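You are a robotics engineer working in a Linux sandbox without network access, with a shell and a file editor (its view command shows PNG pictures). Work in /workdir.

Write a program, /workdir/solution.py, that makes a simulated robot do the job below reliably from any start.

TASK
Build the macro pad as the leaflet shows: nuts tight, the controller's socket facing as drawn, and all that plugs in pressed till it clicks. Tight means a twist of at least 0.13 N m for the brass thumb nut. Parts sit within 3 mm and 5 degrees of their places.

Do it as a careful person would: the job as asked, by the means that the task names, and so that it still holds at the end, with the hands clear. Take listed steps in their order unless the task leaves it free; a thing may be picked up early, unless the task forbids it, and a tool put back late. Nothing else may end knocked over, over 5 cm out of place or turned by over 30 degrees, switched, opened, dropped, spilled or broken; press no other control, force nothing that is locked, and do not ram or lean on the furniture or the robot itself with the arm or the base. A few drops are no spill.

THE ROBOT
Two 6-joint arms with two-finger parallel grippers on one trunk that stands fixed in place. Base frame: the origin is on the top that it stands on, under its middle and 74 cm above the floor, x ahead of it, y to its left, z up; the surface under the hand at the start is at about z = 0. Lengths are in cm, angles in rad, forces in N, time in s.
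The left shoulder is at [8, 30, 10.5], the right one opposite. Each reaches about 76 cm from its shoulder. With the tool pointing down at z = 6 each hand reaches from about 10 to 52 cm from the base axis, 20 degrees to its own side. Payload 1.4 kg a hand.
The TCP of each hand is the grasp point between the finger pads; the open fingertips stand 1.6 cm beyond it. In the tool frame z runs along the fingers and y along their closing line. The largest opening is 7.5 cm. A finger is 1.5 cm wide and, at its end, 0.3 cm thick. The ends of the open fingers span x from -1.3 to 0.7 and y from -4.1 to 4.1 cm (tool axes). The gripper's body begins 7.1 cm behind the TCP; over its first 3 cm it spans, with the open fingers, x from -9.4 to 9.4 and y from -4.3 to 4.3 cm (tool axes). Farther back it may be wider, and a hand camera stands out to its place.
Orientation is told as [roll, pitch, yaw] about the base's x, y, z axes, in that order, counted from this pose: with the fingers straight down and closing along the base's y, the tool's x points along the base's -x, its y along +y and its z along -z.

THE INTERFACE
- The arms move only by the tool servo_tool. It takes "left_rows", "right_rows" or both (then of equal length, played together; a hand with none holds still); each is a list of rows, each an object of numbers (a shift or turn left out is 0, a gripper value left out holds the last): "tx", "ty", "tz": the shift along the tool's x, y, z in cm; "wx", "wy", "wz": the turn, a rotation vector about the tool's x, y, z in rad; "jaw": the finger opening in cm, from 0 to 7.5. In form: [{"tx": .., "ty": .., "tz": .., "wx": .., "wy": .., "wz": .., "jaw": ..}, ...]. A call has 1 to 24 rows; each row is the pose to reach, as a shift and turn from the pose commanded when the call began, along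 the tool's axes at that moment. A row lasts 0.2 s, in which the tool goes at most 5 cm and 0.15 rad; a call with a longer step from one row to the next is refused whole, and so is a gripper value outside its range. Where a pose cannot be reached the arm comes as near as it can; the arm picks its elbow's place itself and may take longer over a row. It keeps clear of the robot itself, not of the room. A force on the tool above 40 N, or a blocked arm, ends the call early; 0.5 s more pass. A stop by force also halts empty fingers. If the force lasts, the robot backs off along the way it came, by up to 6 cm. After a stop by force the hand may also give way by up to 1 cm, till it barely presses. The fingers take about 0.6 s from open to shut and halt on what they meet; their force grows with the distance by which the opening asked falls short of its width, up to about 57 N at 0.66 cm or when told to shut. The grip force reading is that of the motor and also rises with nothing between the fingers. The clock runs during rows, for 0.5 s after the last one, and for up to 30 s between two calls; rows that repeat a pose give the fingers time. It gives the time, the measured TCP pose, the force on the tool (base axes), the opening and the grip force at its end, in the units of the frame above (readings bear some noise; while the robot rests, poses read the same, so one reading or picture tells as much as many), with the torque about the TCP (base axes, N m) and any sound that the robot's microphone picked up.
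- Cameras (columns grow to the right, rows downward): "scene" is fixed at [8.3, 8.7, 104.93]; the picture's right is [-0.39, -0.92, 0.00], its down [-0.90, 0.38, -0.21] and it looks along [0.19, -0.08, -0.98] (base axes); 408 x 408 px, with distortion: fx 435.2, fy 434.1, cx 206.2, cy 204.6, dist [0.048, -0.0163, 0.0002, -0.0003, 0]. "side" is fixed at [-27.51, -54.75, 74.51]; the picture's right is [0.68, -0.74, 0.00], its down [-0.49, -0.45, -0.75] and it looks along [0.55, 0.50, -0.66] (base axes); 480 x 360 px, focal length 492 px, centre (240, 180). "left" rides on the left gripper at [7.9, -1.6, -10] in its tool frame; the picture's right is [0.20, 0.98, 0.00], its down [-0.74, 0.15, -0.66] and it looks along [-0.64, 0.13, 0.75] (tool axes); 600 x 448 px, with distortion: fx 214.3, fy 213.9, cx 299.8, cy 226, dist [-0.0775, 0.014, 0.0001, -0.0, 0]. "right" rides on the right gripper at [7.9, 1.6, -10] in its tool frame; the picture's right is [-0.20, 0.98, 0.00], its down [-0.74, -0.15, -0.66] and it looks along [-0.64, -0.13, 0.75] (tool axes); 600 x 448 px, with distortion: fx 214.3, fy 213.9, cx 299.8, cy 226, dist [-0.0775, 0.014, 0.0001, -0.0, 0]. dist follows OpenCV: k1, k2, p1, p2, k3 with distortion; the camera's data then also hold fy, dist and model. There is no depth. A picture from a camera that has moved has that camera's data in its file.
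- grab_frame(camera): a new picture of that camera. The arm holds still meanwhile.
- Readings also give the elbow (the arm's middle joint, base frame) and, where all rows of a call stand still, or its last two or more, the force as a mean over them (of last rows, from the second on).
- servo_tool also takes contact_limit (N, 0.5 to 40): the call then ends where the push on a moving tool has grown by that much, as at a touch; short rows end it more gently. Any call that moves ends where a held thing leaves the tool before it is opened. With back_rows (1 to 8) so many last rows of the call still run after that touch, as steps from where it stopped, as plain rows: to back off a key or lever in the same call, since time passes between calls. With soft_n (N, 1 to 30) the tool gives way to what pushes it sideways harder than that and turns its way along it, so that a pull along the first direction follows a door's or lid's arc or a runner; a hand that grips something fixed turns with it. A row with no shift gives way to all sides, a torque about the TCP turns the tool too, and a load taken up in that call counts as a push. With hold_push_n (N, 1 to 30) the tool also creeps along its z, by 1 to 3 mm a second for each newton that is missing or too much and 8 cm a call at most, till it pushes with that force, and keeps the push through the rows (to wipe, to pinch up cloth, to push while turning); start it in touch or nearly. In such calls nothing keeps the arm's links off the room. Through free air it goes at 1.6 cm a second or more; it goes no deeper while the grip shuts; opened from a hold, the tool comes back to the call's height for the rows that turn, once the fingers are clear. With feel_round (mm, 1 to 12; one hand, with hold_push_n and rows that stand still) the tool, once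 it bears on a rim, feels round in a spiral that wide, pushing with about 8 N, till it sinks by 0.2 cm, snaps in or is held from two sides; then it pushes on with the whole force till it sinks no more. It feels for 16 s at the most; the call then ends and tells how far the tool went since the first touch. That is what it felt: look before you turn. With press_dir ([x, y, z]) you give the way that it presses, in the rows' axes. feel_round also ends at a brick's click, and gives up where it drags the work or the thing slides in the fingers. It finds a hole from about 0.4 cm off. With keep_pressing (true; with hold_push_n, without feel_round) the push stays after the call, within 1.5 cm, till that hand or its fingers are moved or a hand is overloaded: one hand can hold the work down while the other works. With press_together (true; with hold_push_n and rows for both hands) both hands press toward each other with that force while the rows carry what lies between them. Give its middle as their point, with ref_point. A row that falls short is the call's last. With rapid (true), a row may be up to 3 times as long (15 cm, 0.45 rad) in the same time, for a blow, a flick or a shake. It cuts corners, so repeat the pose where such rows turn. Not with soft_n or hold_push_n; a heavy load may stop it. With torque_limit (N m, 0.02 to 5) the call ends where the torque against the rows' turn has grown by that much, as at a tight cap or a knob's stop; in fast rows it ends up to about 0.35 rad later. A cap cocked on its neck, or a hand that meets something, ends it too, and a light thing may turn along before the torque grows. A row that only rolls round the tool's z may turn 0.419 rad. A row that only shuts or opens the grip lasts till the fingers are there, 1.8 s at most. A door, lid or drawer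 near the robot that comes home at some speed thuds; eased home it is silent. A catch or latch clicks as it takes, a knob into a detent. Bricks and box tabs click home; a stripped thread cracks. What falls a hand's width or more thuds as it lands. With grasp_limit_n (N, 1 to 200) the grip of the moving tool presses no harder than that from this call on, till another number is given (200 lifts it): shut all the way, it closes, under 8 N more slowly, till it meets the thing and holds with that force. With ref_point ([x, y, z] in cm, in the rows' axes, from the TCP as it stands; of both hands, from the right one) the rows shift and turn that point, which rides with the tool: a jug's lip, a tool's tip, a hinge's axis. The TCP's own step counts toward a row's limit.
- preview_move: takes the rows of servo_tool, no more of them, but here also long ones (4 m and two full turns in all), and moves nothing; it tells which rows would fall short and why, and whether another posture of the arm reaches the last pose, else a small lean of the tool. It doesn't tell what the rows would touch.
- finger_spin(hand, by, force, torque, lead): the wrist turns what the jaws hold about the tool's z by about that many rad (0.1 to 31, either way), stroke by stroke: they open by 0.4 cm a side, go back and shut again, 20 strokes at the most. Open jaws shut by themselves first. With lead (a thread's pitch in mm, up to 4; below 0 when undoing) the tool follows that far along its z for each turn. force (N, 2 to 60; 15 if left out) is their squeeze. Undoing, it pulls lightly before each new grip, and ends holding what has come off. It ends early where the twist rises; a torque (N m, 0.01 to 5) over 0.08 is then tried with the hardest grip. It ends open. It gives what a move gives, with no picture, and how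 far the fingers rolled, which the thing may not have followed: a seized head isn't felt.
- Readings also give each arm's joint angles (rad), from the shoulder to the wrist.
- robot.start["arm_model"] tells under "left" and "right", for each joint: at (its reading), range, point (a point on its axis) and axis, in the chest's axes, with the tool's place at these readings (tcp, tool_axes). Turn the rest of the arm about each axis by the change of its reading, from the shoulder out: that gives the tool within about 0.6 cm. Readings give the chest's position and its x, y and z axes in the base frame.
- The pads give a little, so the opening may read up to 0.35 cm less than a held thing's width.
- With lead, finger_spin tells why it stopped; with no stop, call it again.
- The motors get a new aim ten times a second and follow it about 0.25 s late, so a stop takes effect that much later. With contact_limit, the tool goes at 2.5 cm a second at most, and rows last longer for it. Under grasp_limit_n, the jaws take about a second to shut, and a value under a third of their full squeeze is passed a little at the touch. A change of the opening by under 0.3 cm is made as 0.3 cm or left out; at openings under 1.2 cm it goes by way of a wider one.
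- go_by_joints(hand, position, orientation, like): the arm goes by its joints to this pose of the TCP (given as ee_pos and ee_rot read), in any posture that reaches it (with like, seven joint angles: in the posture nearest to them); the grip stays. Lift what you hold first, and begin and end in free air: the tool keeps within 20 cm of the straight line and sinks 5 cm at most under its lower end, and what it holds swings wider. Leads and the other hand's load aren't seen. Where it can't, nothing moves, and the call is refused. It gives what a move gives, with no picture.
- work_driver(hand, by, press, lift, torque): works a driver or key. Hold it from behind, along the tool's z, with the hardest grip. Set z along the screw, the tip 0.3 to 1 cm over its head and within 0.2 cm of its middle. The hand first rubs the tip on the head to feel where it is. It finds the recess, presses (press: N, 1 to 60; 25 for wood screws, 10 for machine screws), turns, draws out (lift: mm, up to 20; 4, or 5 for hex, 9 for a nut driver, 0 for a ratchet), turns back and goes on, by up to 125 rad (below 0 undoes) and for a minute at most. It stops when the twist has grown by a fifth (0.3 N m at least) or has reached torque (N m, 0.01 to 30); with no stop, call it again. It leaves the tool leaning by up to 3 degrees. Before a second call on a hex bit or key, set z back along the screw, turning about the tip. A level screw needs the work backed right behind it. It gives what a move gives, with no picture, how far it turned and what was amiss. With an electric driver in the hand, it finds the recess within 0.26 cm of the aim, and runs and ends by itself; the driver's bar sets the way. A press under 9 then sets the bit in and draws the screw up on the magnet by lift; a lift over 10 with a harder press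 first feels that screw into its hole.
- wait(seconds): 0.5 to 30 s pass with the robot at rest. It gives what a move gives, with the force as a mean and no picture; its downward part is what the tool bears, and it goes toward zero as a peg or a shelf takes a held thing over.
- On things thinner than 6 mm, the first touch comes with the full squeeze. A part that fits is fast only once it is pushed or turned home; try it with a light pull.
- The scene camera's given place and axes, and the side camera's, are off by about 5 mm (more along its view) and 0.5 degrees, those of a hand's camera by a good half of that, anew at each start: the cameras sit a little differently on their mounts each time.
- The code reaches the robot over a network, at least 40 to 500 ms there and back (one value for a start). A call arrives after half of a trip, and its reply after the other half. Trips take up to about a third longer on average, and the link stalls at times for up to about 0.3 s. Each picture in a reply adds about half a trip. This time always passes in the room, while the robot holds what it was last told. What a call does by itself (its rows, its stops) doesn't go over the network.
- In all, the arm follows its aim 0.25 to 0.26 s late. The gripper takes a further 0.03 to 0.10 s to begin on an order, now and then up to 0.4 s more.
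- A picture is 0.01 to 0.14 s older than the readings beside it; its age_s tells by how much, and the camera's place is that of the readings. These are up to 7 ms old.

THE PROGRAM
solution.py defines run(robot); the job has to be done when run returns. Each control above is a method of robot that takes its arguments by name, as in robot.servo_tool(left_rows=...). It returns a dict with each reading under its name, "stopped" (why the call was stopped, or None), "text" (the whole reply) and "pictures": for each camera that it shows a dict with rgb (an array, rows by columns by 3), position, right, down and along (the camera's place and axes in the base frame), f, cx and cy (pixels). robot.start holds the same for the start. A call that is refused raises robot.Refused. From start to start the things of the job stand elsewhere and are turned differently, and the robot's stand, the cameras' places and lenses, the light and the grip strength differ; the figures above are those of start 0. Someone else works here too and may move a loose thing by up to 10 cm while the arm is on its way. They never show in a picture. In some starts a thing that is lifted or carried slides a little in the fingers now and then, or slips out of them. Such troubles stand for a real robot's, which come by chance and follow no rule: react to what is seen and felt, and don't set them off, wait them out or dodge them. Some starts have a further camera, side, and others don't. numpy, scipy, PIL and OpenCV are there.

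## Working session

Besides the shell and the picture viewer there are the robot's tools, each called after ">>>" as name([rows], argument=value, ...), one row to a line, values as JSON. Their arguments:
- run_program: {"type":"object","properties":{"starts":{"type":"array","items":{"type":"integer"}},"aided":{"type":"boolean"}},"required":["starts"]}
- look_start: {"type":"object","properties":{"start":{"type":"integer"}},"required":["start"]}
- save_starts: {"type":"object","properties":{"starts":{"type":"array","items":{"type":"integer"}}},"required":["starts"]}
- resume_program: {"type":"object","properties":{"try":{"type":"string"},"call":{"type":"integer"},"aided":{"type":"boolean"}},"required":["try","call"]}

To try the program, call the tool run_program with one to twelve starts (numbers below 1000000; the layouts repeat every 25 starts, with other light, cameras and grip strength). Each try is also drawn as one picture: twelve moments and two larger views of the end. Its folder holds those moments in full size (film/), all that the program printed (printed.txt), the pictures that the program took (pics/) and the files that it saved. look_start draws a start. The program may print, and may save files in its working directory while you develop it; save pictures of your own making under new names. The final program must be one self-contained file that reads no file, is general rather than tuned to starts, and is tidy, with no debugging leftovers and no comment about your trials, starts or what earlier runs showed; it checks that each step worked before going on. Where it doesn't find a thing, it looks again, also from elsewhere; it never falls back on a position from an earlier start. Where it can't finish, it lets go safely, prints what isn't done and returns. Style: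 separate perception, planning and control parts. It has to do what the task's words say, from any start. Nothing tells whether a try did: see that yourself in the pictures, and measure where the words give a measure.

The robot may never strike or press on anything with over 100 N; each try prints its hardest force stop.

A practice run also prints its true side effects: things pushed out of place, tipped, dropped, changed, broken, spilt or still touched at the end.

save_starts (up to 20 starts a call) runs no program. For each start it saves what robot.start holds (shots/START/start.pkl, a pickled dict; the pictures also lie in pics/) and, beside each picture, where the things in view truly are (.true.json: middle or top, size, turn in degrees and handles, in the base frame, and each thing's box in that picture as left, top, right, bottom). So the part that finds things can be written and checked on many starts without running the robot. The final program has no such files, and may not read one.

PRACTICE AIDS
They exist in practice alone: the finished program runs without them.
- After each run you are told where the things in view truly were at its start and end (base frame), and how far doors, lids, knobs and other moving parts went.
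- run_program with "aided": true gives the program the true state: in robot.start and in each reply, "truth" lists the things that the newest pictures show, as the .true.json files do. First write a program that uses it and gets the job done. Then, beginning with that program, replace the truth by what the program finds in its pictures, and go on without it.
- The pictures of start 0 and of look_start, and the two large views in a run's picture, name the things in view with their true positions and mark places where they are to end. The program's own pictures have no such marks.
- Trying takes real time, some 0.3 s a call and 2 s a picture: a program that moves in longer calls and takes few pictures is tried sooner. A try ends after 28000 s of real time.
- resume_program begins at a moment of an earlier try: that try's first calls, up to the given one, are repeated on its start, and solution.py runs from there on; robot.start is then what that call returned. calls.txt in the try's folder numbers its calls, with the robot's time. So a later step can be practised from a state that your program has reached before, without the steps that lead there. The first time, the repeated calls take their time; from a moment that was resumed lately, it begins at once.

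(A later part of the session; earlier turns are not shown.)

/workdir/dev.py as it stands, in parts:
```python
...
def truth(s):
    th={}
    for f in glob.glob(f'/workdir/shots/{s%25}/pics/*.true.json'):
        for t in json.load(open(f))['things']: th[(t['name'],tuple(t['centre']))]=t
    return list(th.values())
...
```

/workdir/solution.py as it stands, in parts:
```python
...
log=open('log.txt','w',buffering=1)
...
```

```bash
cd /workdir && cat src/34_atlas.py src/40_scene.py src/50_room.py
```

```text
# ================================================================ perception: the arms' errors

TIE_HEIGHT = 1.0
VIEW_NOISE = np.array([0.04] * 3 + [0.0025] * 3)      # what the arm's model leaves open in any one view


def tie_points(views):
    """Corners that two views both show: (view, other view, pixels in the one, pixels in the other)."""
    grid, half, reach = Grid(0.2, (-4, 50), (-90, 50)), 10, 18
    points, maps = grid.points(TIE_HEIGHT), []
    for view in views:
        pixels = view.project(points)
        clear = view.shows(pixels, 3) & (view.sharpness(points) > 3.5)
        flat = np.clip(sample(view.rgb, pixels), 0, 255).astype(np.uint8) * clear[..., None]
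        clear = cv2.erode(clear.astype(np.uint8), np.ones((2 * half + 1,) * 2), borderValue=0)
        strength = sum(cv2.cornerMinEigenVal(np.ascontiguousarray(flat[..., c]), 7) for c in range(3)) * clear
        peaks = np.argwhere((strength == cv2.dilate(strength, np.ones((15, 15)))) & (strength > 1.5e-3))
        maps.append((flat, clear, peaks))
        view.forget()
    ties = []
    for i, j in itertools.combinations(range(len(views)), 2):
        (flat, _, peaks), (other, clear, _), pairs = maps[i], maps[j], []
        for row, column in peaks[clear[tuple(peaks.T)] > 0]:
            top, left = max(row - half - reach, 0), max(column - half - reach, 0)
            patch = flat[row - half:row + half + 1, column - half:column + half + 1]
            score = cv2.matchTemplate(other[top:row + half + reach + 1, left:column + half + reach + 1],
                                      patch, cv2.TM_CCOEFF_NORMED)
            _, best, _, at = cv2.minMaxLoc(score)
            if best > 0.7 and cv2.circle(score, at, 6, -1, -1).max() < best - 0.08:
                pairs.append([(column, row), (left + at[0] + half, top + at[1] + half)])
        if pairs:
            places = np.insert(grid.place(pairs), 2, TIE_HEIGHT, -1)
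            ties.append((views[i], views[j], views[i].project(places[:, 0]), views[j].project(places[:, 1])))
    return ties


class Landmark:
    """A plate that stays where it is while views are taken of it."""

    def __init__(self, frame, rest_heights=()):
        self.frame, self.rest_heights, self.sightings = frame, rest_heights, []


class Atlas:
    """Finds the arms' errors, and the landmarks' poses with them, from what the views agree on."""

    def __init__(self, bodies):
        self.bodies, self.views, self.landmarks = bodies, [], []
        self.size = len(Body.SPREAD)

    def _span(self, view):
        first = self.bodies.index(view.body) * self.size
        return slice(first, first + self.size)

    def _step(self, curvature, slope):
        """Adds what is known of the errors beforehand, and moves them to where all agrees best."""
        count = len(self.bodies) * self.size
        firmness = np.tile(Body.SPREAD ** -2, len(self.bodies))
        curvature[np.arange(count), np.arange(count)] += firmness
        slope[:count] += firmness * np.concatenate([body.errors for body in self.bodies])
        for index, body in enumerate(self.bodies):      # straight ahead of an arm, its readings are out by millimetres only
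            span, ahead = slice(index * self.size, (index + 1) * self.size), np.r_[body.chain.foot + [34, 0], 12]
            effect = (adjoint(shifted(*-ahead)) @ body.error_twists(tool_pose(ahead)))[:3]
            curvature[span, span] += effect.T @ effect / 0.5 ** 2
            slope[span] += effect.T @ (body.hand(tool_pose(ahead))[:3, 3] - ahead) / 0.5 ** 2
        step = -np.linalg.solve(curvature, slope)
        for body, change in zip(self.bodies, step[:count].reshape(-1, self.size)):
            body.errors += change
        for view in self.views:
            view.update()
        return step[count:]

    def settle_ties(self, ties):
        """A first calibration, to a few millimetres."""
        count = len(self.bodies) * self.size
        for scale in (2.0, 1.2, 0.8, 0.5, 0.35, 0.25, 0.2):
            twists = {id(view): view.body.error_twists(view.reading) for view in self.views}
            curvature, slope = np.zeros((count, count)), np.zeros(count)
            for first, second, *pixels in ties:
                gap, parallax, effect = 0, 0, np.zeros((len(pixels[0]), 2, count))
                for view, seen, sign in zip((first, second), pixels, (1, -1)):
                    spot = view.on_plane(seen, TIE_HEIGHT)
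                    lean = (spot - view.camera[:3, 3])[:, :2] / (TIE_HEIGHT - view.camera[2, 3])
                    twist = twists[id(view)]
                    moved = twist[:3] + np.cross(twist[3:].T, spot[:, None]).transpose(0, 2, 1)
                    effect[:, :, self._span(view)] += sign * (moved[:, :2] - lean[:, :, None] * moved[:, 2:])
                    gap, parallax = gap + sign * spot[:, :2], parallax + sign * lean
                firm = np.linalg.inv(scale ** 2 * np.eye(2) + 0.6 ** 2 * parallax[:, :, None] * parallax[:, None])
                firm /= 1 + np.einsum("ni,nij,nj->n", gap, firm, gap)[:, None, None]
                curvature += np.einsum("nia,nib->ab", effect, firm @ effect, optimize=True)
                slope += np.einsum("nia,nij,nj->a", effect, firm, gap)
            self._step(curvature, slope)

    def settle(self, rounds=3):
        """The fine calibration, from the plates' outlines."""
        count = len(self.bodies) * self.size
        total = count + 6 * len(self.landmarks)
        twists = {id(view): view.body.error_twists(view.reading) for view in self.views}
        for _ in range(rounds):
            curvature, slope = np.zeros((total, total)), np.zeros(total)
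            for index, mark in enumerate(self.landmarks):
                own = slice(count + 6 * index, count + 6 * index + 6)
                into_mark = adjoint(inverse(mark.frame))
                for sighting in mark.sightings:
                    firm, pull = sighting.linearised(mark.frame)
                    span, effect = self._span(sighting.view), -into_mark @ twists[id(sighting.view)]
                    curvature[own, own] += firm
                    curvature[own, span] += firm @ effect
                    curvature[span, own] += effect.T @ firm
                    curvature[span, span] += effect.T @ firm @ effect
                    slope[own] += pull
                    slope[span] += effect.T @ pull
                firm, pull = resting(mark.frame, mark.rest_heights)
                curvature[own, own] += firm
                slope[own] += pull
            for mark, step in zip(self.landmarks, self._step(curvature, slope).reshape(-1, 6)):
                mark.frame = mark.frame @ twisted(step)


def resting(frame, heights):
    """Curvature and slope that draw a plate that is nearly level to the nearest height at which it can rest."""
    gap = np.zeros(6)
    spread = np.array([3.0, 3.0, 3.0, 0.5, 0.5, 0.5])
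    if len(heights) and tilt_of(frame) < 0.06:
        lean = frame[:3, :3].T @ UP
        gap[2:5] = min((frame[2, 3] - height for height in heights), key=abs), lean[1], -lean[0]
        spread[2:5] = 0.03, 0.004, 0.002
    firm = np.diag(1 / (spread ** 2 + gap ** 2))
    return firm, firm @ gap


# ================================================================ perception: the whole table

def table_end(views):
    """The y at which the table ends on the right, as far as it has been seen."""
    grid = Grid(1.0, (0, 48), (-110, -28))
    rgb, worth = mosaic(views, grid, 0.0)
    seen = worth > 0.8
    share = (table_like(tones(rgb)) & seen).sum(0) / np.maximum(seen.sum(0), 8)
    bare = np.convolve(share, np.ones(3) / 3, "same") < 0.15
    return float(grid.y[0, np.nonzero(bare[:-1])[0].max(initial=0)] + 2)


def plate_corners(plate, frame, margin=0.0):
    long, wide = HALF_LENGTH + margin, HALF_WIDTH + margin
    return carry(frame, box_corners((-long, long), (-wide, wide), (0, -plate.thickness)))


class Scene:
    """All that the views have told about the table."""

    def __init__(self, bodies):
        self.atlas = Atlas(bodies)
        self.views = self.atlas.views
        self.marks = {}              # plate: Landmark, for plates that lie open to view
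        self.table_end = -40.0       # y of the table's right edge; other furniture stands beyond it
        self.kit_end = 40.0          # y beyond which things belong to another job

    def in_kit(self, x, y):
        return (x > -3) & (y > self.table_end) & (y < self.kit_end)

    def calibrate(self):
        """Finds the arms' errors and the plates in the views of a first survey."""
        for body in self.atlas.bodies:
            body.mount = shifted(*camera_shift([view for view in self.views if view.body is body])) @ body.mount
        for view in self.views:
            view.update()
            view.mask_robot()
        self.atlas.settle_ties(tie_points(self.views))
        self.table_end = table_end(self.views)
        self.find((TOP_FRAME,), self.views)
        if TOP_FRAME in self.marks:
            self.kit_end = self.marks[TOP_FRAME].frame[1, 3] + 14
        self.find((SWITCH_PLATE, BOARD, SPACER, CORK, BASE), self.views)
        for _ in range(2):
            for plate, mark in self.marks.items():
                mark.sightings = []
                for view in best_views(self.views, mark.frame, 12):
                    self._sight(view, plate, 0.3)
            self.atlas.settle(4)
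        for view in self.views:
            view.forget()

    def find(self, plates, views):
        """Searches the views for these plates."""
        others = [mark.frame for plate, mark in self.marks.items() if plate not in plates]
        for plate, (frame, share) in find_plates(views, plates, lambda x, y: self.in_kit(x, y) & (x < 50), others).items():
            if share > 0.45:
                self.note(plate, frame, (plate.thickness,) if plate is BASE else (STICK_TOP + plate.thickness,))

    def note(self, plate, frame, rest_heights):
        self.marks[plate] = Landmark(frame, rest_heights)
        self.atlas.landmarks.append(self.marks[plate])

    def _sight(self, view, plate, spread):
        mark = self.marks[plate]
        sighting = Sighting(view, plate, mark.frame, spread * np.array([1, 1, 1, 0.1, 0.07, 0.07]))
        if sighting.good:
            mark.sightings.append(sighting)
        return sighting

    def add(self, view):
        """Takes in a new view; gives its sightings of the plates."""
        self.views.append(view)
        shown = [plate for plate, mark in self.marks.items() if best_views([view], mark.frame, 1)]
        sightings = {plate: self._sight(view, plate, 0.2) for plate in shown}
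        if any(sighting.good for sighting in sightings.values()):
            self.atlas.settle(1)
        for old in self.views[-8:-3]:
            old.forget()
        return sightings

    def vacant(self, points, views=None):
        """Whether some view sees bare table through each of these points."""
        seen = np.zeros(np.shape(points)[:-1], bool)
        for view in self.views if views is None else views:
            fresh = "bare" not in view.__dict__
            seen |= (sample(view.bare, view.project(points), cv2.INTER_NEAREST, cv2.BORDER_CONSTANT) > 0) \
                & (view.sharpness(points) > 4)
            if fresh and view not in self.views[-3:]:
                view.forget()
        return seen


# ================================================================ planning: ways through the air

# The trunk between the arms, as balls (x, y, z, radius).
MAST = np.array([(0, 0, 0, 6.2), (0, 0, 3.5, 6.2), (0, 0, 8, 4.8), (0, 0, 12, 3.8)]
                + [(-0.25 * (z - 12), 0, z, 3.4) for z in range(16, 50, 4)], float)
LEAFLET_SLOPE = 1.08
CRUISE = 8.6          # the grasp point's height between places
NO_LOAD = np.zeros((0, 4))


def ball_gaps(first, second):
    return np.linalg.norm(first[:, None, :3] - second[:, :3], axis=-1) - first[:, None, 3] - second[:, 3]


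def carry_balls(frame, balls):
    return np.c_[carry(frame, balls[:, :3]), balls[:, 3]]


def finger_balls(opening):
    slices = ((0, 0.2, 1.0, 0.6), (-0.7, 0.3, -0.5, 1.3), (-1.6, 0.8, -3, 2.2))
    return np.array([(x, side * (opening / 2 + y), z, radius) for x, y, z, radius in slices for side in (-1, 1)])


class Room:
    """What the arms have to keep clear of, besides the things on the table."""

    def __init__(self, scene):
        self.scene = scene
        self.leaflets = [(47.0, -200.0, 200.0)]      # x of the foot, y from, y to

    def margin(self, balls):
        """The least gap between these balls and the furniture, the leaflets and the trunk."""
        x, y, z, radius = balls.T
        gaps = [y - radius - (self.scene.table_end - 3.0), ball_gaps(balls, MAST)]
        for foot, low, high in self.leaflets:
            front = (foot - x) * math.sin(LEAFLET_SLOPE) + z * math.cos(LEAFLET_SLOPE)
            beside = np.maximum(low - y, y - high)
            gaps.append(np.where((front > 0) & (beside > 0), np.hypot(front, beside), np.maximum(front, beside)) - radius)
        return min(gap.min() for gap in gaps)

    def clearance(self, body, hand, opening=WIDE_OPEN, load=NO_LOAD, others=NO_LOAD):
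        """The least gap of an arm with its hand at this pose to the room, to itself and to other balls."""
        joints = body.posture(hand, 0.015)
        if joints is None:
            return -math.inf
        links, gripper = body.arm_balls(joints), body.hand_balls(joints)
        moving = np.vstack([gripper[:-2], carry_balls(hand, np.vstack([finger_balls(opening), load]))])
        whole = np.vstack([moving, gripper[-2:], links[11:]])
        return min(self.margin(whole), ball_gaps(moving, links[:10]).min(), ball_gaps(whole, others).min(initial=99) - 1.0)


def raised(body, hand, height):
    """The pose above another at this height; where the arm can't get there, as high as it can."""
    for level in np.arange(height, hand[2, 3], -1.0):
        higher = body.leaning(shifted(z=level - hand[2, 3]) @ hand, 0.2)
        if higher is not None:
            return higher
    return hand


def sweep(body, start, end, inner=None):
    """Poses from one pose to another round the arm's foot, by way of an inner radius if one is given."""
    def polar(hand):
        away = hand[:2, 3] - body.chain.foot
        bearing = math.atan2(away[1], away[0])
        return np.array([norm(away), bearing, hand[2, 3], wrapped(hand_yaw(hand) - bearing)])

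    marks = [polar(start), polar(end)]
    leans = [pose(rotation(-UP * hand_yaw(hand)) @ hand[:3, :3]) for hand in (start, end)]
    if inner is not None:
        marks[1:1] = [np.r_[inner, mark[1], max(mark[2], CRUISE), mark[3]] for mark in marks]
    legs = [max(math.hypot(b[0] - a[0], (b[1] - a[1]) * max(a[0], b[0]), b[2] - a[2]) / 4.0,
                abs(b[1] + b[3] - a[1] - a[3]) / 0.135, abs(b[3] - a[3]) / 0.2, 1e-3) for a, b in zip(marks, marks[1:])]
    count = math.ceil(max(sum(legs), norm(turn_vector(inverse(leans[0]) @ leans[1])) / 0.1))
    stations, path = np.cumsum([0] + legs) / sum(legs), []
    for share in np.arange(1, count) / count:
        reach, bearing, height, turn = (np.interp(share, stations, values) for values in np.array(marks).T)
        spot = body.chain.foot + reach * np.array([math.cos(bearing), math.sin(bearing)])
        hand = flat_pose(*spot, height, bearing + turn) @ blend(*leans, share)
        leant = body.leaning(hand)
        path.append(hand if leant is None else leant)
    return path + [end]


def route(room, body, start, goal, opening=WIDE_OPEN, load=NO_LOAD, others=NO_LOAD):
    """Poses that lead up from the start, across and down to the goal; None if no way is clear."""
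    def clear(hand):
        return room.clearance(body, hand, opening, load, others)

    def sag(hand):
        return CRUISE - 3.6 - carry(hand, load[:, :3])[:, 2].min(initial=99)

    first, last = raised(body, start, CRUISE), raised(body, goal, CRUISE)
    needed = min(2.0, max(clear(first), 0.0), clear(last)) - 0.4
    if needed < -0.4:
        return None
    ways = []
    for inner in (None, 30.0, 22.0):
        path = sweep(body, first, last, inner)
        lack = max(max(needed - clear(hand), sag(hand) - max(sag(first), sag(last), 0)) for hand in path)
        ways.append((lack, [first] + path + [goal]))
        if lack <= 0:
            break
    lack, path = min(ways, key=lambda way: way[0])
    return path if lack < 1.0 else None


class Survey:
    """Chooses the places to look from, so that the table is seen twice and from many postures."""

    GOOD = 4.5      # pixels per cm

    def __init__(self, room):
        self.room, self.grid = room, Grid(2.0)
        self.points = self.grid.points(0.5)
        self.seen = np.zeros(self.grid.shape)
        self.candidates, self.rolls = {}, {"left": [], "right": []}

    def _cover(self, lens, camera, clear):
        pixels = lens.project(carry(inverse(camera), self.points))
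        steep = camera[2, 3] / np.linalg.norm(self.points - camera[:3, 3], axis=-1)
        return clear(pixels) & (level_sharpness(lens, camera, self.points) * steep > self.GOOD)

    def add(self, view):
        self.rolls[view.body.side].append(view.body.joints(view.reading)[5])
        self.seen += self._cover(view.lens, view.camera, lambda pixels: view.shows(pixels, 12))

    def _prepare(self, body, lens):
        free = cv2.erode(beside_gripper(lens, body, WIDE_OPEN), np.ones((25, 25)), borderValue=0)
        found = []
        for reach, bearing, turn, pitch in itertools.product(
                (17, 25, 33, 39), np.radians(np.arange(-100, 101, 20)), (-1.7, -0.85, 0, 0.85, 1.7), (0.25, 0)):
            spot = body.chain.foot + reach * np.array([math.cos(bearing), math.sin(bearing)])
            hand = tool_pose([*spot, 11.5], bearing + turn, pitch)
            joints = body.posture(hand, 0.06)
            if joints is not None:
                cover = self._cover(lens, hand @ body.camera_in_hand(),
                                    lambda pixels: sample(free, pixels, cv2.INTER_NEAREST, cv2.BORDER_CONSTANT) > 0)
                found.append((hand, joints, cover))
        return found

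    def next_way(self, body, lens, start, others, wanted, least_gain):
        """The way to the pose that shows most of the wanted cells still unseen; None if none is worth it."""
        if body.side not in self.candidates:
            self.candidates[body.side] = self._prepare(body, lens)
        need = np.select([self.seen == 0, self.seen == 1], [1.0, 0.3]) * wanted
        need *= (self.grid.y > self.room.scene.table_end) & (np.hypot(self.grid.x, self.grid.y) > 7)
        options, here = self.candidates[body.side], body.chain.solve(start, stretch=True)
        gains = np.array([need[cover].sum() for _, _, cover in options])
        effort = np.array([1 + 0.12 * np.abs(joints - here).max()
                           + 0.3 * (np.abs(self.rolls[body.side] - joints[5]) < 0.6).sum() for _, joints, _ in options])
        for index in np.argsort(-gains / effort):
            hand = options[index][0]
            if gains[index] >= least_gain and self.room.clearance(body, hand, others=others) > 3.5:
                way = route(self.room, body, start, hand, others=others)
                if way is not None:
                    del options[index]
                    return way
        return None
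```

```bash
cd /workdir && cat src/55_grasps.py src/60_arm.py src/70_job.py solution.py dev.py; cat prep.py
```

```text
# ================================================================ planning: grasps

PLATE_OPENING = 2 * HALF_WIDTH + 1.2
PLATE_BITE = 0.5      # how far the fingertips reach past the middle of a plate's edge, if the table lets them


def fingertips(opening):
    return np.vstack([finger_corners(opening, side)[:4] for side in (-1, 1)])


def finger_sweep(opening, width):
    """Points that the fingers' ends take up as they come down open and shut on a thing this wide."""
    across = (width / 2 + 0.35, opening / 2 + 0.1, opening / 2 + 0.5)
    return np.array([(x, side * y, z) for x, z in ((-0.6, 1.4), (0, 1.4), (0.65, 1.4), (-1.2, 0.7), (0.7, 0.7))
                     for y in across for side in (-1, 1)])


def plate_balls(grasp):
    """Balls that fill a held plate, in the hand's frame."""
    return carry_balls(inverse(grasp), np.array([(u, v, 0, 1.2) for u in np.linspace(-9, 9, 7) for v in (-1.8, 1.8)]))


def plate_grasps(plate, frame):
    """Ways to take a plate by its long edges, the handiest first: (cost, the hand in the plate's frame)."""
    grasps = []
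    for turn, pitch, u in itertools.product((0, math.pi), (0, -0.2, 0.2, -0.4, 0.4, -0.6, 0.6), (0, -1.2, 1.2, -2.4, 2.4)):
        grasp = shifted(u, 0, -plate.thickness / 2) @ tool_pose([0, 0, 0], turn, pitch) @ shifted(z=PLATE_BITE - FINGERTIP)
        sunk = max(0.0, -carry(frame @ grasp, fingertips(PLATE_OPENING))[:, 2].min())
        grasp = shifted(z=sunk / frame[2, 2]) @ grasp
        grasps.append((3 * abs(pitch) + 0.3 * abs(u) + 2 * sunk, grasp))
    return sorted(grasps, key=lambda option: option[0])


# ================================================================ control: one arm

ROW_KEYS = ("tx", "ty", "tz", "wx", "wy", "wz")


class Trouble(Exception):
    """A step did not work."""


class Arm:
    """One arm, moved to true poses of its hand."""

    def __init__(self, robot, side):
        self.robot, self.side = robot, side
        self.body = Body(side, robot.start)
        self.table_colour = TABLE_RGB
        self.other = None
        self.load = NO_LOAD
        self._note(robot.start)

    def _note(self, reply):
        self.reading = read_pose(reply, self.side)
        self.opening = reply[self.side + "_width"]
        self.reply = reply
        return reply

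    @property
    def hand(self):
        return self.body.hand(self.reading)

    def balls(self):
        joints = self.body.joints(self.reading)
        return np.vstack([self.body.arm_balls(joints), self.body.hand_balls(joints),
                          carry_balls(self.hand, finger_balls(self.opening))])

    def view_of(self, picture):
        balls = np.vstack([self.body.arm_balls(self.body.joints(self.reading)), self.other.balls(), MAST])
        view = View(picture, self.body, self.reading, self.opening, balls, self.table_colour)
        self.table_colour = view.table
        return view

    def look(self):
        return self.view_of(self.robot.grab_frame(camera=self.side)["pictures"][self.side])

    def play(self, rows, **options):
        return self._note(self.robot.servo_tool(**{self.side + "_rows": rows}, **options))

    def follow(self, hands, jaw=None, stride=4.2, **options):
        """Moves the hand through these poses; False if it was stopped."""
        steps, last = [], self.reading
        for goal in map(self.body.reading_for, hands):
            gap = twist_of(inverse(last) @ goal)
            count = math.ceil(max(norm(gap[:3]) / stride, norm(gap[3:]) / 0.146) - 1e-3)
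            steps += [blend(last, goal, (i + 1) / count) for i in range(count)]
            last = goal
        while steps:
            gap = twist_of(inverse(self.reading) @ steps[0])
            count = math.ceil(max(norm(gap[:3]) / 4.9, norm(gap[3:]) / 0.148))
            steps[:0] = [blend(self.reading, steps[0], i / count) for i in range(1, count)]
            batch, steps = steps[:24], steps[24:]
            rows = [dict(zip(ROW_KEYS, twist_of(inverse(self.reading) @ step).tolist())) for step in batch]
            if jaw is not None:
                rows = [dict(row, jaw=float(jaw)) for row in rows]
            if self.play(rows, **options)["stopped"] or norm(self.reading[:3, 3] - batch[-1][:3, 3]) > 4:
                return False
        return True

    def miss(self, hand, lever=3.0):
        """How far the hand is from a pose, counting a turn by what it does at the lever's end."""
        gap = twist_of(inverse(self.hand) @ hand)
        return math.hypot(norm(gap[:3]), lever * norm(gap[3:]))

    def settle(self, hand, within=0.12, lever=3.0, tries=3):
        """Corrects the hand's pose till it is near enough."""
        for _ in range(tries):
            if self.miss(hand, lever) > within:
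                self.follow([hand], stride=1.5)

    def set_jaw(self, opening, **options):
        self.play([{"jaw": float(opening)}], **options)


# ================================================================ control: the job

class Builder:
    def __init__(self, robot):
        self.right, self.left = self.arms = Arm(robot, "right"), Arm(robot, "left")
        self.right.other, self.left.other = self.left, self.right
        self.scene = Scene([arm.body for arm in self.arms])
        self.room = Room(self.scene)
        self.first_views = [arm.view_of(robot.start["pictures"][arm.side]) for arm in self.arms]
        self.lens = self.first_views[0].lens

    def travel(self, arm, goal, jaw=None):
        opening = max(arm.opening, jaw or 0)
        way = route(self.room, arm.body, arm.hand, goal, opening, arm.load, arm.other.balls())
        if way is None or not arm.follow(way, jaw):
            raise Trouble("the way is blocked")

    def park(self, arm):
        outward = 1 if arm is self.left else -1
        for bearing in outward * np.radians([45, 30, 15, 0]):
            spot = arm.body.chain.foot + 22 * np.array([math.cos(bearing), math.sin(bearing)])
            hand = tool_pose([*spot, 11], bearing)
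            if self.room.clearance(arm.body, hand) > 3.5 or bearing == 0:
                if norm(arm.hand[:3, 3] - hand[:3, 3]) > 5:
                    self.travel(arm, hand, WIDE_OPEN)
                return

    def survey(self):
        survey, scene = Survey(self.room), self.scene
        x, y = survey.grid.x, survey.grid.y
        for view in self.first_views:
            survey.add(view)
            scene.views.append(view)
        for arm, wanted, gain, most in ((self.left, (y > -6) & (y < 28), 4, 5), (self.right, y < 8, 14, 11)):
            for _ in range(most):
                scene.table_end = table_end(scene.views)
                way = survey.next_way(arm.body, self.lens, arm.hand, arm.other.balls(), wanted & (x > 1) & (x < 54), gain)
                if way is None:
                    break
                arm.follow(way)
                scene.views.append(arm.look())
                survey.add(scene.views[-1])
            if arm is self.left:
                self.park(arm)
        scene.calibrate()
import sys; sys.path.insert(0,'/workdir')
from lib import *
import pickle,time
np.set_printoptions(suppress=True,linewidth=200,precision=2)
log=open('log.txt','w',buffering=1)
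def P(*a): print(*a,file=log)
def show(f): return f"{f[:3,3]} yaw {np.degrees(yaw_of(f)):.1f} lean {np.degrees(f[2,:2])}"
def run(robot):
    B=Builder(robot); B.survey(); S=B.scene; B.room.leaflets=[(50.,-200,200)]
    pickle.dump((S,[a.body for a in B.arms]),open('scene.pkl','wb'))
    for p,m in S.marks.items(): P(p.name,show(m.frame),len(m.sightings))
    pad=levelled(S.marks[BASE].frame,0); top=BASE; height=BASE.thickness
    def txt(a): r=a.reply; return f"stopped={r['stopped']} w={a.opening} gf={r[a.side+'_finger_force']} F={r[a.side+'_contact_force']} t={r['t']}"
    for plate in LAYERS[1:]:
        P('=====',plate.name)
        def plan():
            frame=S.marks[plate].frame; best=None
            for cost,g in plate_grasps(plate,frame):
                if best and cost>best[0]: break
                for arm in B.arms:
                    if B.room.clearance(arm.body,frame@g,PLATE_OPENING)<.3 or arm.body.posture(shifted(z=3)@frame@g) is None: continue
                    for flip in ((np.eye(4),HALF_TURN) if plate is not SWITCH_PLATE else (np.eye(4),)):
                        t=pad@flip@shifted(z=height+plate.thickness)
                        if min(B.room.clearance(arm.body,shifted(z=z)@t@g) for z in (0,4))<.3: continue
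                        c=cost+.3*(~S.vacant(carry(frame@g,finger_sweep(PLATE_OPENING,5.6)))).sum()+.3*(arm is B.left)
                        if best is None or c<best[0]: best=(c,arm,g,flip)
            return best
        best=plan()
        if best is None: P('no plan'); return
        c,arm,g,flip=best; P(arm.side,c,show(g))
        if plate is BOARD: pad=pad@flip; flip=np.eye(4)
        B.park(arm.other)
        B.travel(arm,raised(arm.body,S.marks[plate].frame@g,CRUISE),PLATE_OPENING)
        sg=S.add(arm.look())[plate]; P('seen',sg.agreeing,sg.shown,show(sg.frame)); P('mark',show(S.marks[plate].frame))
        frame=sg.frame; h=frame@g; low=carry(h,fingertips(PLATE_OPENING))[:,2].min()
        arm.follow([h@shifted(z=-1.5)]); arm.settle(h@shifted(z=-1.2),.15)
        arm.follow([h],stride=.7); P('down',txt(arm),twist_of(inverse(h)@arm.hand),low)
        if low<.15:
            arm.play([{}]*3,hold_push_n=2); P('touch',txt(arm),twist_of(inverse(h)@arm.hand),carry(arm.hand,fingertips(PLATE_OPENING))[:,2])
        arm.set_jaw(0,grasp_limit_n=15); P('grip',txt(arm),twist_of(inverse(h)@arm.hand))
        held=inverse(arm.hand)@frame; del S.marks[plate]
        arm.follow([shifted(z=1)@arm.hand,shifted(z=3)@arm.hand],stride=1); arm.load=plate_balls(inverse(held)); P('lifted',txt(arm))
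        if arm.opening<5: P('lost'); arm.look(); return
        t=pad@flip@shifted(z=height+plate.thickness)
        side=np.sign(arm.body.mount[1,3]); over=t@inverse(held)
        B.travel(arm,raised(arm.body,shifted(*(-side*6*over[:3,1]))@over,7.5))
        v=arm.look()
        sg=Sighting(v,plate,v.hand@held,[.3,.1,.2,.03,.05,.03],(8,5,3,2,2)); P('in hand',sg.agreeing,sg.shown,twist_of(inverse(v.hand@held)@sg.frame)*[1,1,1,57,57,57])
        held=inverse(v.hand)@sg.frame
        v.mask_solid(plate_corners(plate,sg.frame,.1))
        sp=S.add(v)[top]; P('pad',sp.agreeing,sp.shown,show(sp.frame)); P('mark',show(S.marks[top].frame))
        f=S.marks[top].frame; f=f if abs(wrapped(yaw_of(f)-yaw_of(pad)))<1.5 else f@HALF_TURN
        pad=levelled(f,0); t=pad@flip@shifted(z=height+plate.thickness); goal=t@inverse(held)
        above=POST_TOP-height+.6
        arm.follow([shifted(z=above+1.2)@goal,shifted(z=above+.4)@goal],stride=2); arm.settle(shifted(z=above)@goal,.12,9)
        P('hover',twist_of(inverse(t)@arm.hand@held)*[1,1,1,57,57,57])
        tips=carry(goal,fingertips(5.5))[:,2].min(); end=max(height+.1-tips,.1)
        arm.follow([shifted(z=end)@goal],stride=.5); P('placed',end,txt(arm),twist_of(inverse(t)@arm.hand@held)*[1,1,1,57,57,57])
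        v=arm.look(); sg=Sighting(v,plate,v.hand@held,[.3,.1,.2,.03,.05,.03],(8,5,3,2,2)); P('in hand',sg.agreeing,sg.shown,twist_of(inverse(v.hand@held)@sg.frame)*[1,1,1,57,57,57])
        arm.set_jaw(6.8); arm.load=NO_LOAD
        arm.follow([raised(arm.body,arm.hand,CRUISE)]); del S.marks[top]
        v=arm.look(); sg=Sighting(v,plate,t,[.3,.3,.3,.05,.05,.05],(8,5,3,2,2)); P('result',sg.agreeing,sg.shown,twist_of(inverse(t)@sg.frame)*[1,1,1,57,57,57])
        height+=plate.thickness; top=plate; S.note(plate,sg.frame,(height,)); S.add(v)
    pickle.dump((S,[a.body for a in B.arms],pad),open('scene2.pkl','wb'))
"""development helpers"""
import numpy as np, cv2, json, pickle
from scipy.spatial.transform import Rotation as Rot
R0=np.diag([-1.,1,-1])
def rpy2R(r): return Rot.from_euler('xyz',r).as_matrix()@R0
def R2rpy(R): return Rot.from_matrix(R@R0).as_euler('xyz')
def loadpic(path):
    j=json.load(open(path+'.json')); j['rgb']=cv2.imread(path+'.png')[:,:,::-1].copy(); return j
def KD(p):
    return np.array([[p['f'],0,p['cx']],[0,p.get('fy',p['f']),p['cy']],[0,0,1.]]), np.array(p.get('dist',[0]*5),float)
def camR(p): return np.array([p['right'],p['down'],p['along']],float).T
def proj(p,X):
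    K,D=KD(p); Xc=(np.atleast_2d(X)-np.array(p['position']))@camR(p)
    return cv2.projectPoints(Xc,np.zeros(3),np.zeros(3),K,D)[0].reshape(-1,2)
def ray(p,uv):
    K,D=KD(p); n=cv2.undistortPoints(np.array(uv,float).reshape(-1,1,2),K,D).reshape(-1,2)
    d=np.c_[n,np.ones(len(n))]@camR(p).T; return d/np.linalg.norm(d,axis=1,keepdims=True)
def onplane(p,uv,z=0):
    d=ray(p,uv); o=np.array(p['position']); return o+d*((z-o[2])/d[:,2:3])
def tri(obs):
    A=np.zeros((3,3));b=np.zeros(3)
    for p,uv in obs:
        d=ray(p,uv)[0];M=np.eye(3)-np.outer(d,d);A+=M;b+=M@np.array(p['position'])
    return np.linalg.solve(A,b)
def montage(ims,cols):
    h=max(i.shape[0] for i in ims); w=max(i.shape[1] for i in ims)
    ims=[cv2.copyMakeBorder(i,0,h-i.shape[0],0,w-i.shape[1],cv2.BORDER_CONSTANT) for i in ims]
    while len(ims)%cols: ims.append(np.zeros_like(ims[0]))
    return np.vstack([np.hstack(ims[i:i+cols]) for i in range(0,len(ims),cols)])
def up(im,s): return cv2.resize(im,None,fx=s,fy=s,interpolation=cv2.INTER_CUBIC)
def ortho(p,c,yaw,w,h,S,z):
    """top view centred on c; image right = direction yaw"""
    ex=np.array([np.cos(yaw),np.sin(yaw),0]); ey=np.array([-np.sin(yaw),np.cos(yaw),0])
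    a,b=np.meshgrid((np.arange(int(w*S))-(int(w*S)-1)/2)/S,-(np.arange(int(h*S))-(int(h*S)-1)/2)/S)
    X=np.array([c[0],c[1],z])+a[...,None]*ex+b[...,None]*ey
    uv=proj(p,X.reshape(-1,3)).reshape(*a.shape,2).astype(np.float32)
    return cv2.remap(np.ascontiguousarray(p['rgb'][:,:,::-1]),uv[...,0],uv[...,1],cv2.INTER_CUBIC)
import glob
KEY={'macro pad base':'base','cork sheet':'cork','green circuit board':'board','white spacer':'spacer','macro pad switch plate':'plate','orange top frame':'frame'}
def truth(s):
    th={}
    for f in glob.glob(f'/workdir/shots/{s%25}/pics/*.true.json'):
        for t in json.load(open(f))['things']: th[(t['name'],tuple(t['centre']))]=t
    return list(th.values())
def plates_true(s): return {KEY[t['name']]:t for t in truth(s) if t['name'] in KEY}
def views(s): return pickle.load(open(f'/workdir/v/views{s}.pkl','rb'))
SURVEYED=[0,1,2,3,4,5,6,7,8,9,10,11,12,13,14]
def flat_picture(v,frame,w,h,S):
    import lib
    a,b=np.meshgrid((np.arange(int(w*S))-(int(w*S)-1)/2)/S,-(np.arange(int(h*S))-(int(h*S)-1)/2)/S)
    px=v.project(lib.carry(frame,np.stack([a,b,0*a],-1)))
    return lib.sample(v.raw,px,cv2.INTER_CUBIC)[...,::-1].copy(), v.shows(px)
def crop(v,X,half,scale):
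    c=np.round(v.project(np.array([X],float))[0]).astype(int)
    im=cv2.getRectSubPix(np.ascontiguousarray(v.raw[...,::-1]),(2*half+1,2*half+1),(float(c[0]),float(c[1])))
    return up(im,scale)
# recorded surveys (old View.joints) -> calibrated views + plates, in v/fineN.pkl
from lib import *
from dev import *
import re,sys,time
np.set_printoptions(suppress=True,linewidth=200)
NM=dict(zip(LAYERS,('base','cork','board','spacer','plate','frame')))
for s in [int(a) for a in sys.argv[1:]] or SURVEYED:
    vs=pickle.load(open(glob.glob(f'runs/00[89]_start{s}/views.pkl')[0],'rb')); T=plates_true(s); o=[]
    for v in vs: v.reading=v.body.chain.forward(v.joints)[0]; v.update()
    A=Atlas([vs[0].body,vs[1].body]); A.views=vs
    ties=tie_points(vs); A.settle_ties(ties)
    F=find_plates(vs,(TOP_FRAME,SWITCH_PLATE,BOARD,SPACER,CORK,BASE),lambda x,y:(x<50)&(y<T['frame']['centre'][1]+12)); M={}
    for p,(f,sh) in F.items():
        M[p]=Landmark(f,(p.thickness,) if p is BASE else (p.thickness+STICK_TOP,)); A.landmarks.append(M[p])
    for it in range(2):
        for p,m in M.items():
            m.sightings=[g for g in (Sighting(v,p,m.frame,[.3,.3,.3,.03,.02,.02]) for v in best_views(vs,m.frame,10)) if g.good]
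        A.settle(4)
    for p in LAYERS:
        if p not in M: o.append(NM[p]+' MISSING'); continue
        f=M[p].frame; t=T[NM[p]]; c=carry(f,[0,0,{'board':.9,'base':.8}.get(NM[p],-p.thickness/2)])
        d=c-t['centre']
        o.append(f"{NM[p][:2]} {F[p][1]:.2f} {d[0]:.1f},{d[1]:.1f},{d[2]:.2f} y{wrapped(np.degrees(yaw_of(f))-t['yaw'],180 if p.two_way else 360):.0f} t{np.degrees(tilt_of(f))-t['tilt']:.1f}")
    print(s,'|'.join(o))
    for v in vs: v.forget()
    pickle.dump((vs,{NM[p]:m.frame for p,m in M.items()}),open(f'v/fine{s}.pkl','wb'))
```

```bash
cd /workdir && ls runs/011_start12 runs/011_start12/film | head -60; ls runs/011_start12/pics | tail -5; ls runs/005_start0 runs/005_start0/pics | head -70; ls v | head -100; python3 -c "
from dev import *
for t in sorted(truth(12),key=lambda t:t['name']): print({k:t[k] for k in t if k not in('box',)})"
```

```text
runs/011_start12:
calls.txt
film
film.png
log.txt
pics
printed.txt
scene.pkl
scene2.pkl
solution.py

runs/011_start12/film:
00_0s.png
01_11s.png
02_34s.png
03_46s.png
04_60s.png
05_74s.png
06_90s.png
07_102s.png
08_117s.png
09_130s.png
10_158s.png
11_175s.png
141_right.png
147_right.json
147_right.png
150_right.json
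150_right.png
runs/005_start0:
calls.txt
film
film.png
log.pkl
pics
printed.txt
solution.py
true.pkl

runs/005_start0/pics:
000_left.json
000_left.png
000_right.json
000_right.png
000_scene.json
000_scene.png
000_side.json
000_side.png
004_right.json
004_right.png
008_right.json
008_right.png
011_right.json
011_right.png
015_right.json
015_right.png
018_right.json
018_right.png
022_right.json
022_right.png
025_right.json
025_right.png
029_right.json
029_right.png
032_right.json
032_right.png
036_right.json
036_right.png
039_right.json
039_right.png
043_right.json
043_right.png
046_right.json
046_right.png
050_right.json
050_right.png
053_right.json
053_right.png
057_right.json
057_right.png
060_right.json
060_right.png
064_right.json
064_right.png
069_left.json
069_left.png
072_left.json
072_left.png
076_left.json
076_left.png
079_left.json
079_left.png
083_left.json
083_left.png
086_left.json
086_left.png
a.png
fine0.pkl
fine1.pkl
fine10.pkl
fine11.pkl
fine12.pkl
fine13.pkl
fine14.pkl
fine2.pkl
fine3.pkl
fine4.pkl
fine5.pkl
fine6.pkl
fine7.pkl
fine8.pkl
fine9.pkl
leaf0.png
leaf1.png
m.png
m0.png
m1.png
m2.png
s0_left.png
s0_right.png
s0_scene.png
s0_side.png
sight.pkl
top.txt
{'name': 'blue controller board', 'centre': [31.1, -14.9, 0.6], 'size': [1.8, 3.5, 1.2], 'yaw': -28.0, 'tilt': 0, 'foot_top_z': [0.0, 1.2]}
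{'name': 'blue key switch', 'centre': [29.2, -50.3, 0.8], 'size': [1.6, 1.6, 1.5], 'yaw': 29.0, 'tilt': 0, 'foot_top_z': [0.0, 1.5]}
{'name': 'brass thumb nut', 'centre': [33.3, -52.8, 0.7], 'size': [1.8, 1.8, 1.3], 'yaw': -49.0, 'tilt': 0, 'foot_top_z': [0.0, 1.3]}
{'name': 'brass thumb nut', 'centre': [53.6, 3.1, 0.7], 'size': [1.8, 1.8, 1.3], 'yaw': -166.0, 'tilt': 0, 'foot_top_z': [0.0, 1.3]}
{'name': 'cork sheet', 'centre': [37.9, -17.9, 1.3], 'size': [20.0, 5.6, 0.2], 'yaw': -94.0, 'tilt': 0, 'foot_top_z': [1.2, 1.4]}
{'name': 'green circuit board', 'centre': [20.6, -40.8, 1.1], 'size': [20.0, 5.6, 2.1], 'yaw': -15.0, 'tilt': 0, 'foot_top_z': [0.0, 2.1]}
{'name': 'green key switch', 'centre': [46.6, -0.2, 0.8], 'size': [1.6, 1.6, 1.5], 'yaw': -54.0, 'tilt': 0, 'foot_top_z': [0.0, 1.5]}
{'name': 'green keycap', 'centre': [12.0, -7.8, 0.6], 'size': [1.8, 1.8, 1.1], 'yaw': 2.0, 'tilt': 0, 'foot_top_z': [0.0, 1.1]}
{'name': 'macro pad base', 'centre': [23.3, -21.1, 1.6], 'size': [20.0, 5.6, 3.2], 'yaw': -94.0, 'tilt': 0, 'foot_top_z': [0.0, 3.2]}
{'name': 'macro pad switch plate', 'centre': [25.9, 5.5, 1.4], 'size': [20.0, 5.6, 0.3], 'yaw': -93.0, 'tilt': 0, 'foot_top_z': [1.2, 1.5]}
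{'name': 'orange top frame', 'centre': [39.0, 4.8, 1.4], 'size': [20.0, 5.6, 0.3], 'yaw': -94.0, 'tilt': 0, 'foot_top_z': [1.2, 1.5]}
{'name': 'red key switch', 'centre': [6.6, -16.7, 0.8], 'size': [1.6, 1.6, 1.5], 'yaw': 135.0, 'tilt': 0, 'foot_top_z': [0.0, 1.5]}
{'name': 'red keycap', 'centre': [31.2, -23.3, 0.6], 'size': [1.8, 1.8, 1.1], 'yaw': 169.0, 'tilt': 0, 'foot_top_z': [0.0, 1.1]}
{'name': 'small display', 'centre': [10.3, 2.8, 0.5], 'size': [1.5, 3.0, 1.0], 'yaw': -77.0, 'tilt': 0, 'foot_top_z': [0.0, 1.0]}
{'name': 'white spacer', 'centre': [39.6, -41.5, 1.3], 'size': [20.0, 5.6, 0.2], 'yaw': -90.0, 'tilt': 0, 'foot_top_z': [1.2, 1.4]}
{'name': 'yellow keycap', 'centre': [49.8, 4.0, 0.6], 'size': [1.8, 1.8, 1.1], 'yaw': -80.0, 'tilt': 0, 'foot_top_z': [0.0, 1.1]}
```

```bash
cd /workdir && python3 -c "
from dev import *
for s in (0,):
  for t in sorted(truth(s),key=lambda t:t['name']): print({k:t[k] for k in t if k not in('box',)})
import pickle
T=pickle.load(open('runs/005_start0/true.pkl','rb')); print(type(T)); 
L=pickle.load(open('runs/005_start0/log.pkl','rb')); print(type(L),len(L)); print(type(L[0]), [type(x) for x in L[0]] if isinstance(L[0],(list,tuple)) else L[0].keys())
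"; cat runs/005_start0/solution.py | head -70
```

```text
{'name': 'blue controller board', 'centre': [28.1, -15.5, 0.6], 'size': [1.8, 3.5, 1.2], 'yaw': -151.0, 'tilt': 0, 'foot_top_z': [0.0, 1.2]}
{'name': 'blue key switch', 'centre': [33.3, -10.3, 0.8], 'size': [1.6, 1.6, 1.5], 'yaw': -74.0, 'tilt': 0, 'foot_top_z': [0.0, 1.5]}
{'name': 'brass thumb nut', 'centre': [46.7, -38.0, 0.7], 'size': [1.8, 1.8, 1.3], 'yaw': -114.0, 'tilt': 0, 'foot_top_z': [0.0, 1.3]}
{'name': 'brass thumb nut', 'centre': [30.6, 11.4, 0.7], 'size': [1.8, 1.8, 1.3], 'yaw': 44.0, 'tilt': 0, 'foot_top_z': [0.0, 1.3]}
{'name': 'cork sheet', 'centre': [39.6, -8.0, 1.3], 'size': [20.0, 5.6, 0.2], 'yaw': -90.0, 'tilt': 0, 'foot_top_z': [1.2, 1.4]}
{'name': 'green circuit board', 'centre': [28.8, -26.6, 2.4], 'size': [20.0, 5.6, 2.1], 'yaw': -23.0, 'tilt': 1, 'foot_top_z': [1.2, 3.5]}
{'name': 'green key switch', 'centre': [31.6, 3.0, 0.8], 'size': [1.6, 1.6, 1.5], 'yaw': -57.0, 'tilt': 0, 'foot_top_z': [0.0, 1.5]}
{'name': 'macro pad base', 'centre': [16.6, -5.4, 1.6], 'size': [20.0, 5.6, 3.2], 'yaw': 5.0, 'tilt': 0, 'foot_top_z': [0.0, 3.2]}
{'name': 'macro pad switch plate', 'centre': [24.5, 13.0, 1.4], 'size': [20.0, 5.6, 0.3], 'yaw': -87.0, 'tilt': 0, 'foot_top_z': [1.2, 1.5]}
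{'name': 'orange top frame', 'centre': [39.6, 15.5, 1.4], 'size': [20.0, 5.6, 0.3], 'yaw': -90.0, 'tilt': 0, 'foot_top_z': [1.2, 1.5]}
{'name': 'red key switch', 'centre': [46.5, -28.1, 0.8], 'size': [1.6, 1.6, 1.5], 'yaw': 164.0, 'tilt': 0, 'foot_top_z': [0.0, 1.5]}
{'name': 'red keycap', 'centre': [17.5, 5.0, 0.6], 'size': [1.8, 1.8, 1.1], 'yaw': 142.0, 'tilt': 0, 'foot_top_z': [0.0, 1.1]}
{'name': 'small display', 'centre': [7.1, 9.0, 0.5], 'size': [1.5, 3.0, 1.0], 'yaw': 38.0, 'tilt': 0, 'foot_top_z': [0.0, 1.0]}
{'name': 'white spacer', 'centre': [39.1, -31.6, 1.3], 'size': [20.0, 5.6, 0.2], 'yaw': -87.0, 'tilt': 0, 'foot_top_z': [1.2, 1.4]}
{'name': 'yellow key switch', 'centre': [21.0, -17.4, 0.8], 'size': [1.6, 1.6, 1.5], 'yaw': 162.0, 'tilt': 0, 'foot_top_z': [0.0, 1.5]}
{'name': 'yellow keycap', 'centre': [33.3, -2.3, 0.6], 'size': [1.8, 1.8, 1.1], 'yaw': 136.0, 'tilt': 0, 'foot_top_z': [0.0, 1.1]}
<class 'tuple'>
<class 'list'> 24
<class 'dict'> dict_keys(['stopped', 'text', 't', 'left_ee_pos', 'left_ee_rot', 'left_contact_force', 'left_mean force', 'left_torque', 'left_width', 'left_finger_force', 'left_joint angles', 'left_elbow', 'right_ee_pos', 'right_ee_rot', 'right_contact_force', 'right_mean force', 'right_torque', 'right_width', 'right_finger_force', 'right_joint angles', 'right_elbow', 'chest position', 'chest axes', 'pictures', 'P', 'hand'])
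import sys; sys.path.insert(0,'/workdir')
from dev import *
def run(robot):
    log=[]
    def look(hand,P,yaw,pitch=0,z=5,off=3):
        R=rpy2R([0,pitch,yaw])
        fw=np.array([np.cos(yaw),np.sin(yaw),0])
        cam_off=R@np.array([7.9,1.6 if hand=='right' else -1.6,-10])
        tcp=np.array([P[0],P[1],0])-fw*off-cam_off*[1,1,0]; tcp[2]=z
        try:
            r=robot.go_by_joints(hand=hand,position=tcp.tolist(),orientation=[0,pitch,yaw])
            r=robot.wait(seconds=0.5)
            g=robot.grab_frame(camera=hand); r['pictures']=g['pictures']; r['P']=P; r['hand']=hand; log.append(r)
            print(P,tcp.round(1),r[hand+'_ee_pos'],r['stopped'])
        except robot.Refused as e: print('refused',P,e)
    robot.go_by_joints(hand='right',position=[35,-25,12],orientation=[0,0,0])
    look('right',(28.8,-26.6),-0.4,0,8,0+8)
    look('right',(23,-24),-0.4,0,7,2)
    look('right',(28.8,-26.6),-0.4,0,7,2)
    look('right',(34,-29),-0.4,0,7,2)
    look('right',(28.8,-26.6),1.17,0,7,2)
    look('right',(28.1,-15.5),0.5,0,4.5,2)
    look('right',(28.1,-15.5),0.5,-0.5,4.5,6)
    look('right',(28.1,-15.5),2.1,-0.5,4.5,6)
    look('right',(28.1,-15.5),-1.0,-0.5,6,6)
    look('right',(21,-17.4),1.25,0,4.5,2)
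    look('right',(21,-17.4),1.25,-0.5,4.5,6)
    look('right',(33.3,-2.3),0.8,0,4.5,2)
    look('right',(33.3,-2.3),0.8,-0.5,4.5,6)
    look('right',(39.6,-8),0,0,5,1)
    look('right',(16.6,-5.4),1.65,0,6,1)
    look('right',(16.6,-5.4),1.65,-0.5,6,7)
    look('right',(16.6,-5.4),0.08,0,6,8)
    look('right',(39.1,-31.6),0,0,6,1)
    robot.go_by_joints(hand='right',position=[35,-28,12],orientation=[0,0,0])
    look('left',(24.5,13),0,0,5,1)
    look('left',(24.5,13),-1.52,0,5,8)
    look('left',(39.6,15.5),0,0,5,1)
    look('left',(30.6,11.4),-0.5,-0.5,4.5,6)
    look('left',(7.1,9),-0.9,0,5,3)
    look('left',(7.1,9),-0.9,-0.5,5,6)
    look('left',(7.1,9),-2.4,0,8,6)
    pickle.dump(log,open('log.pkl','wb'))
```

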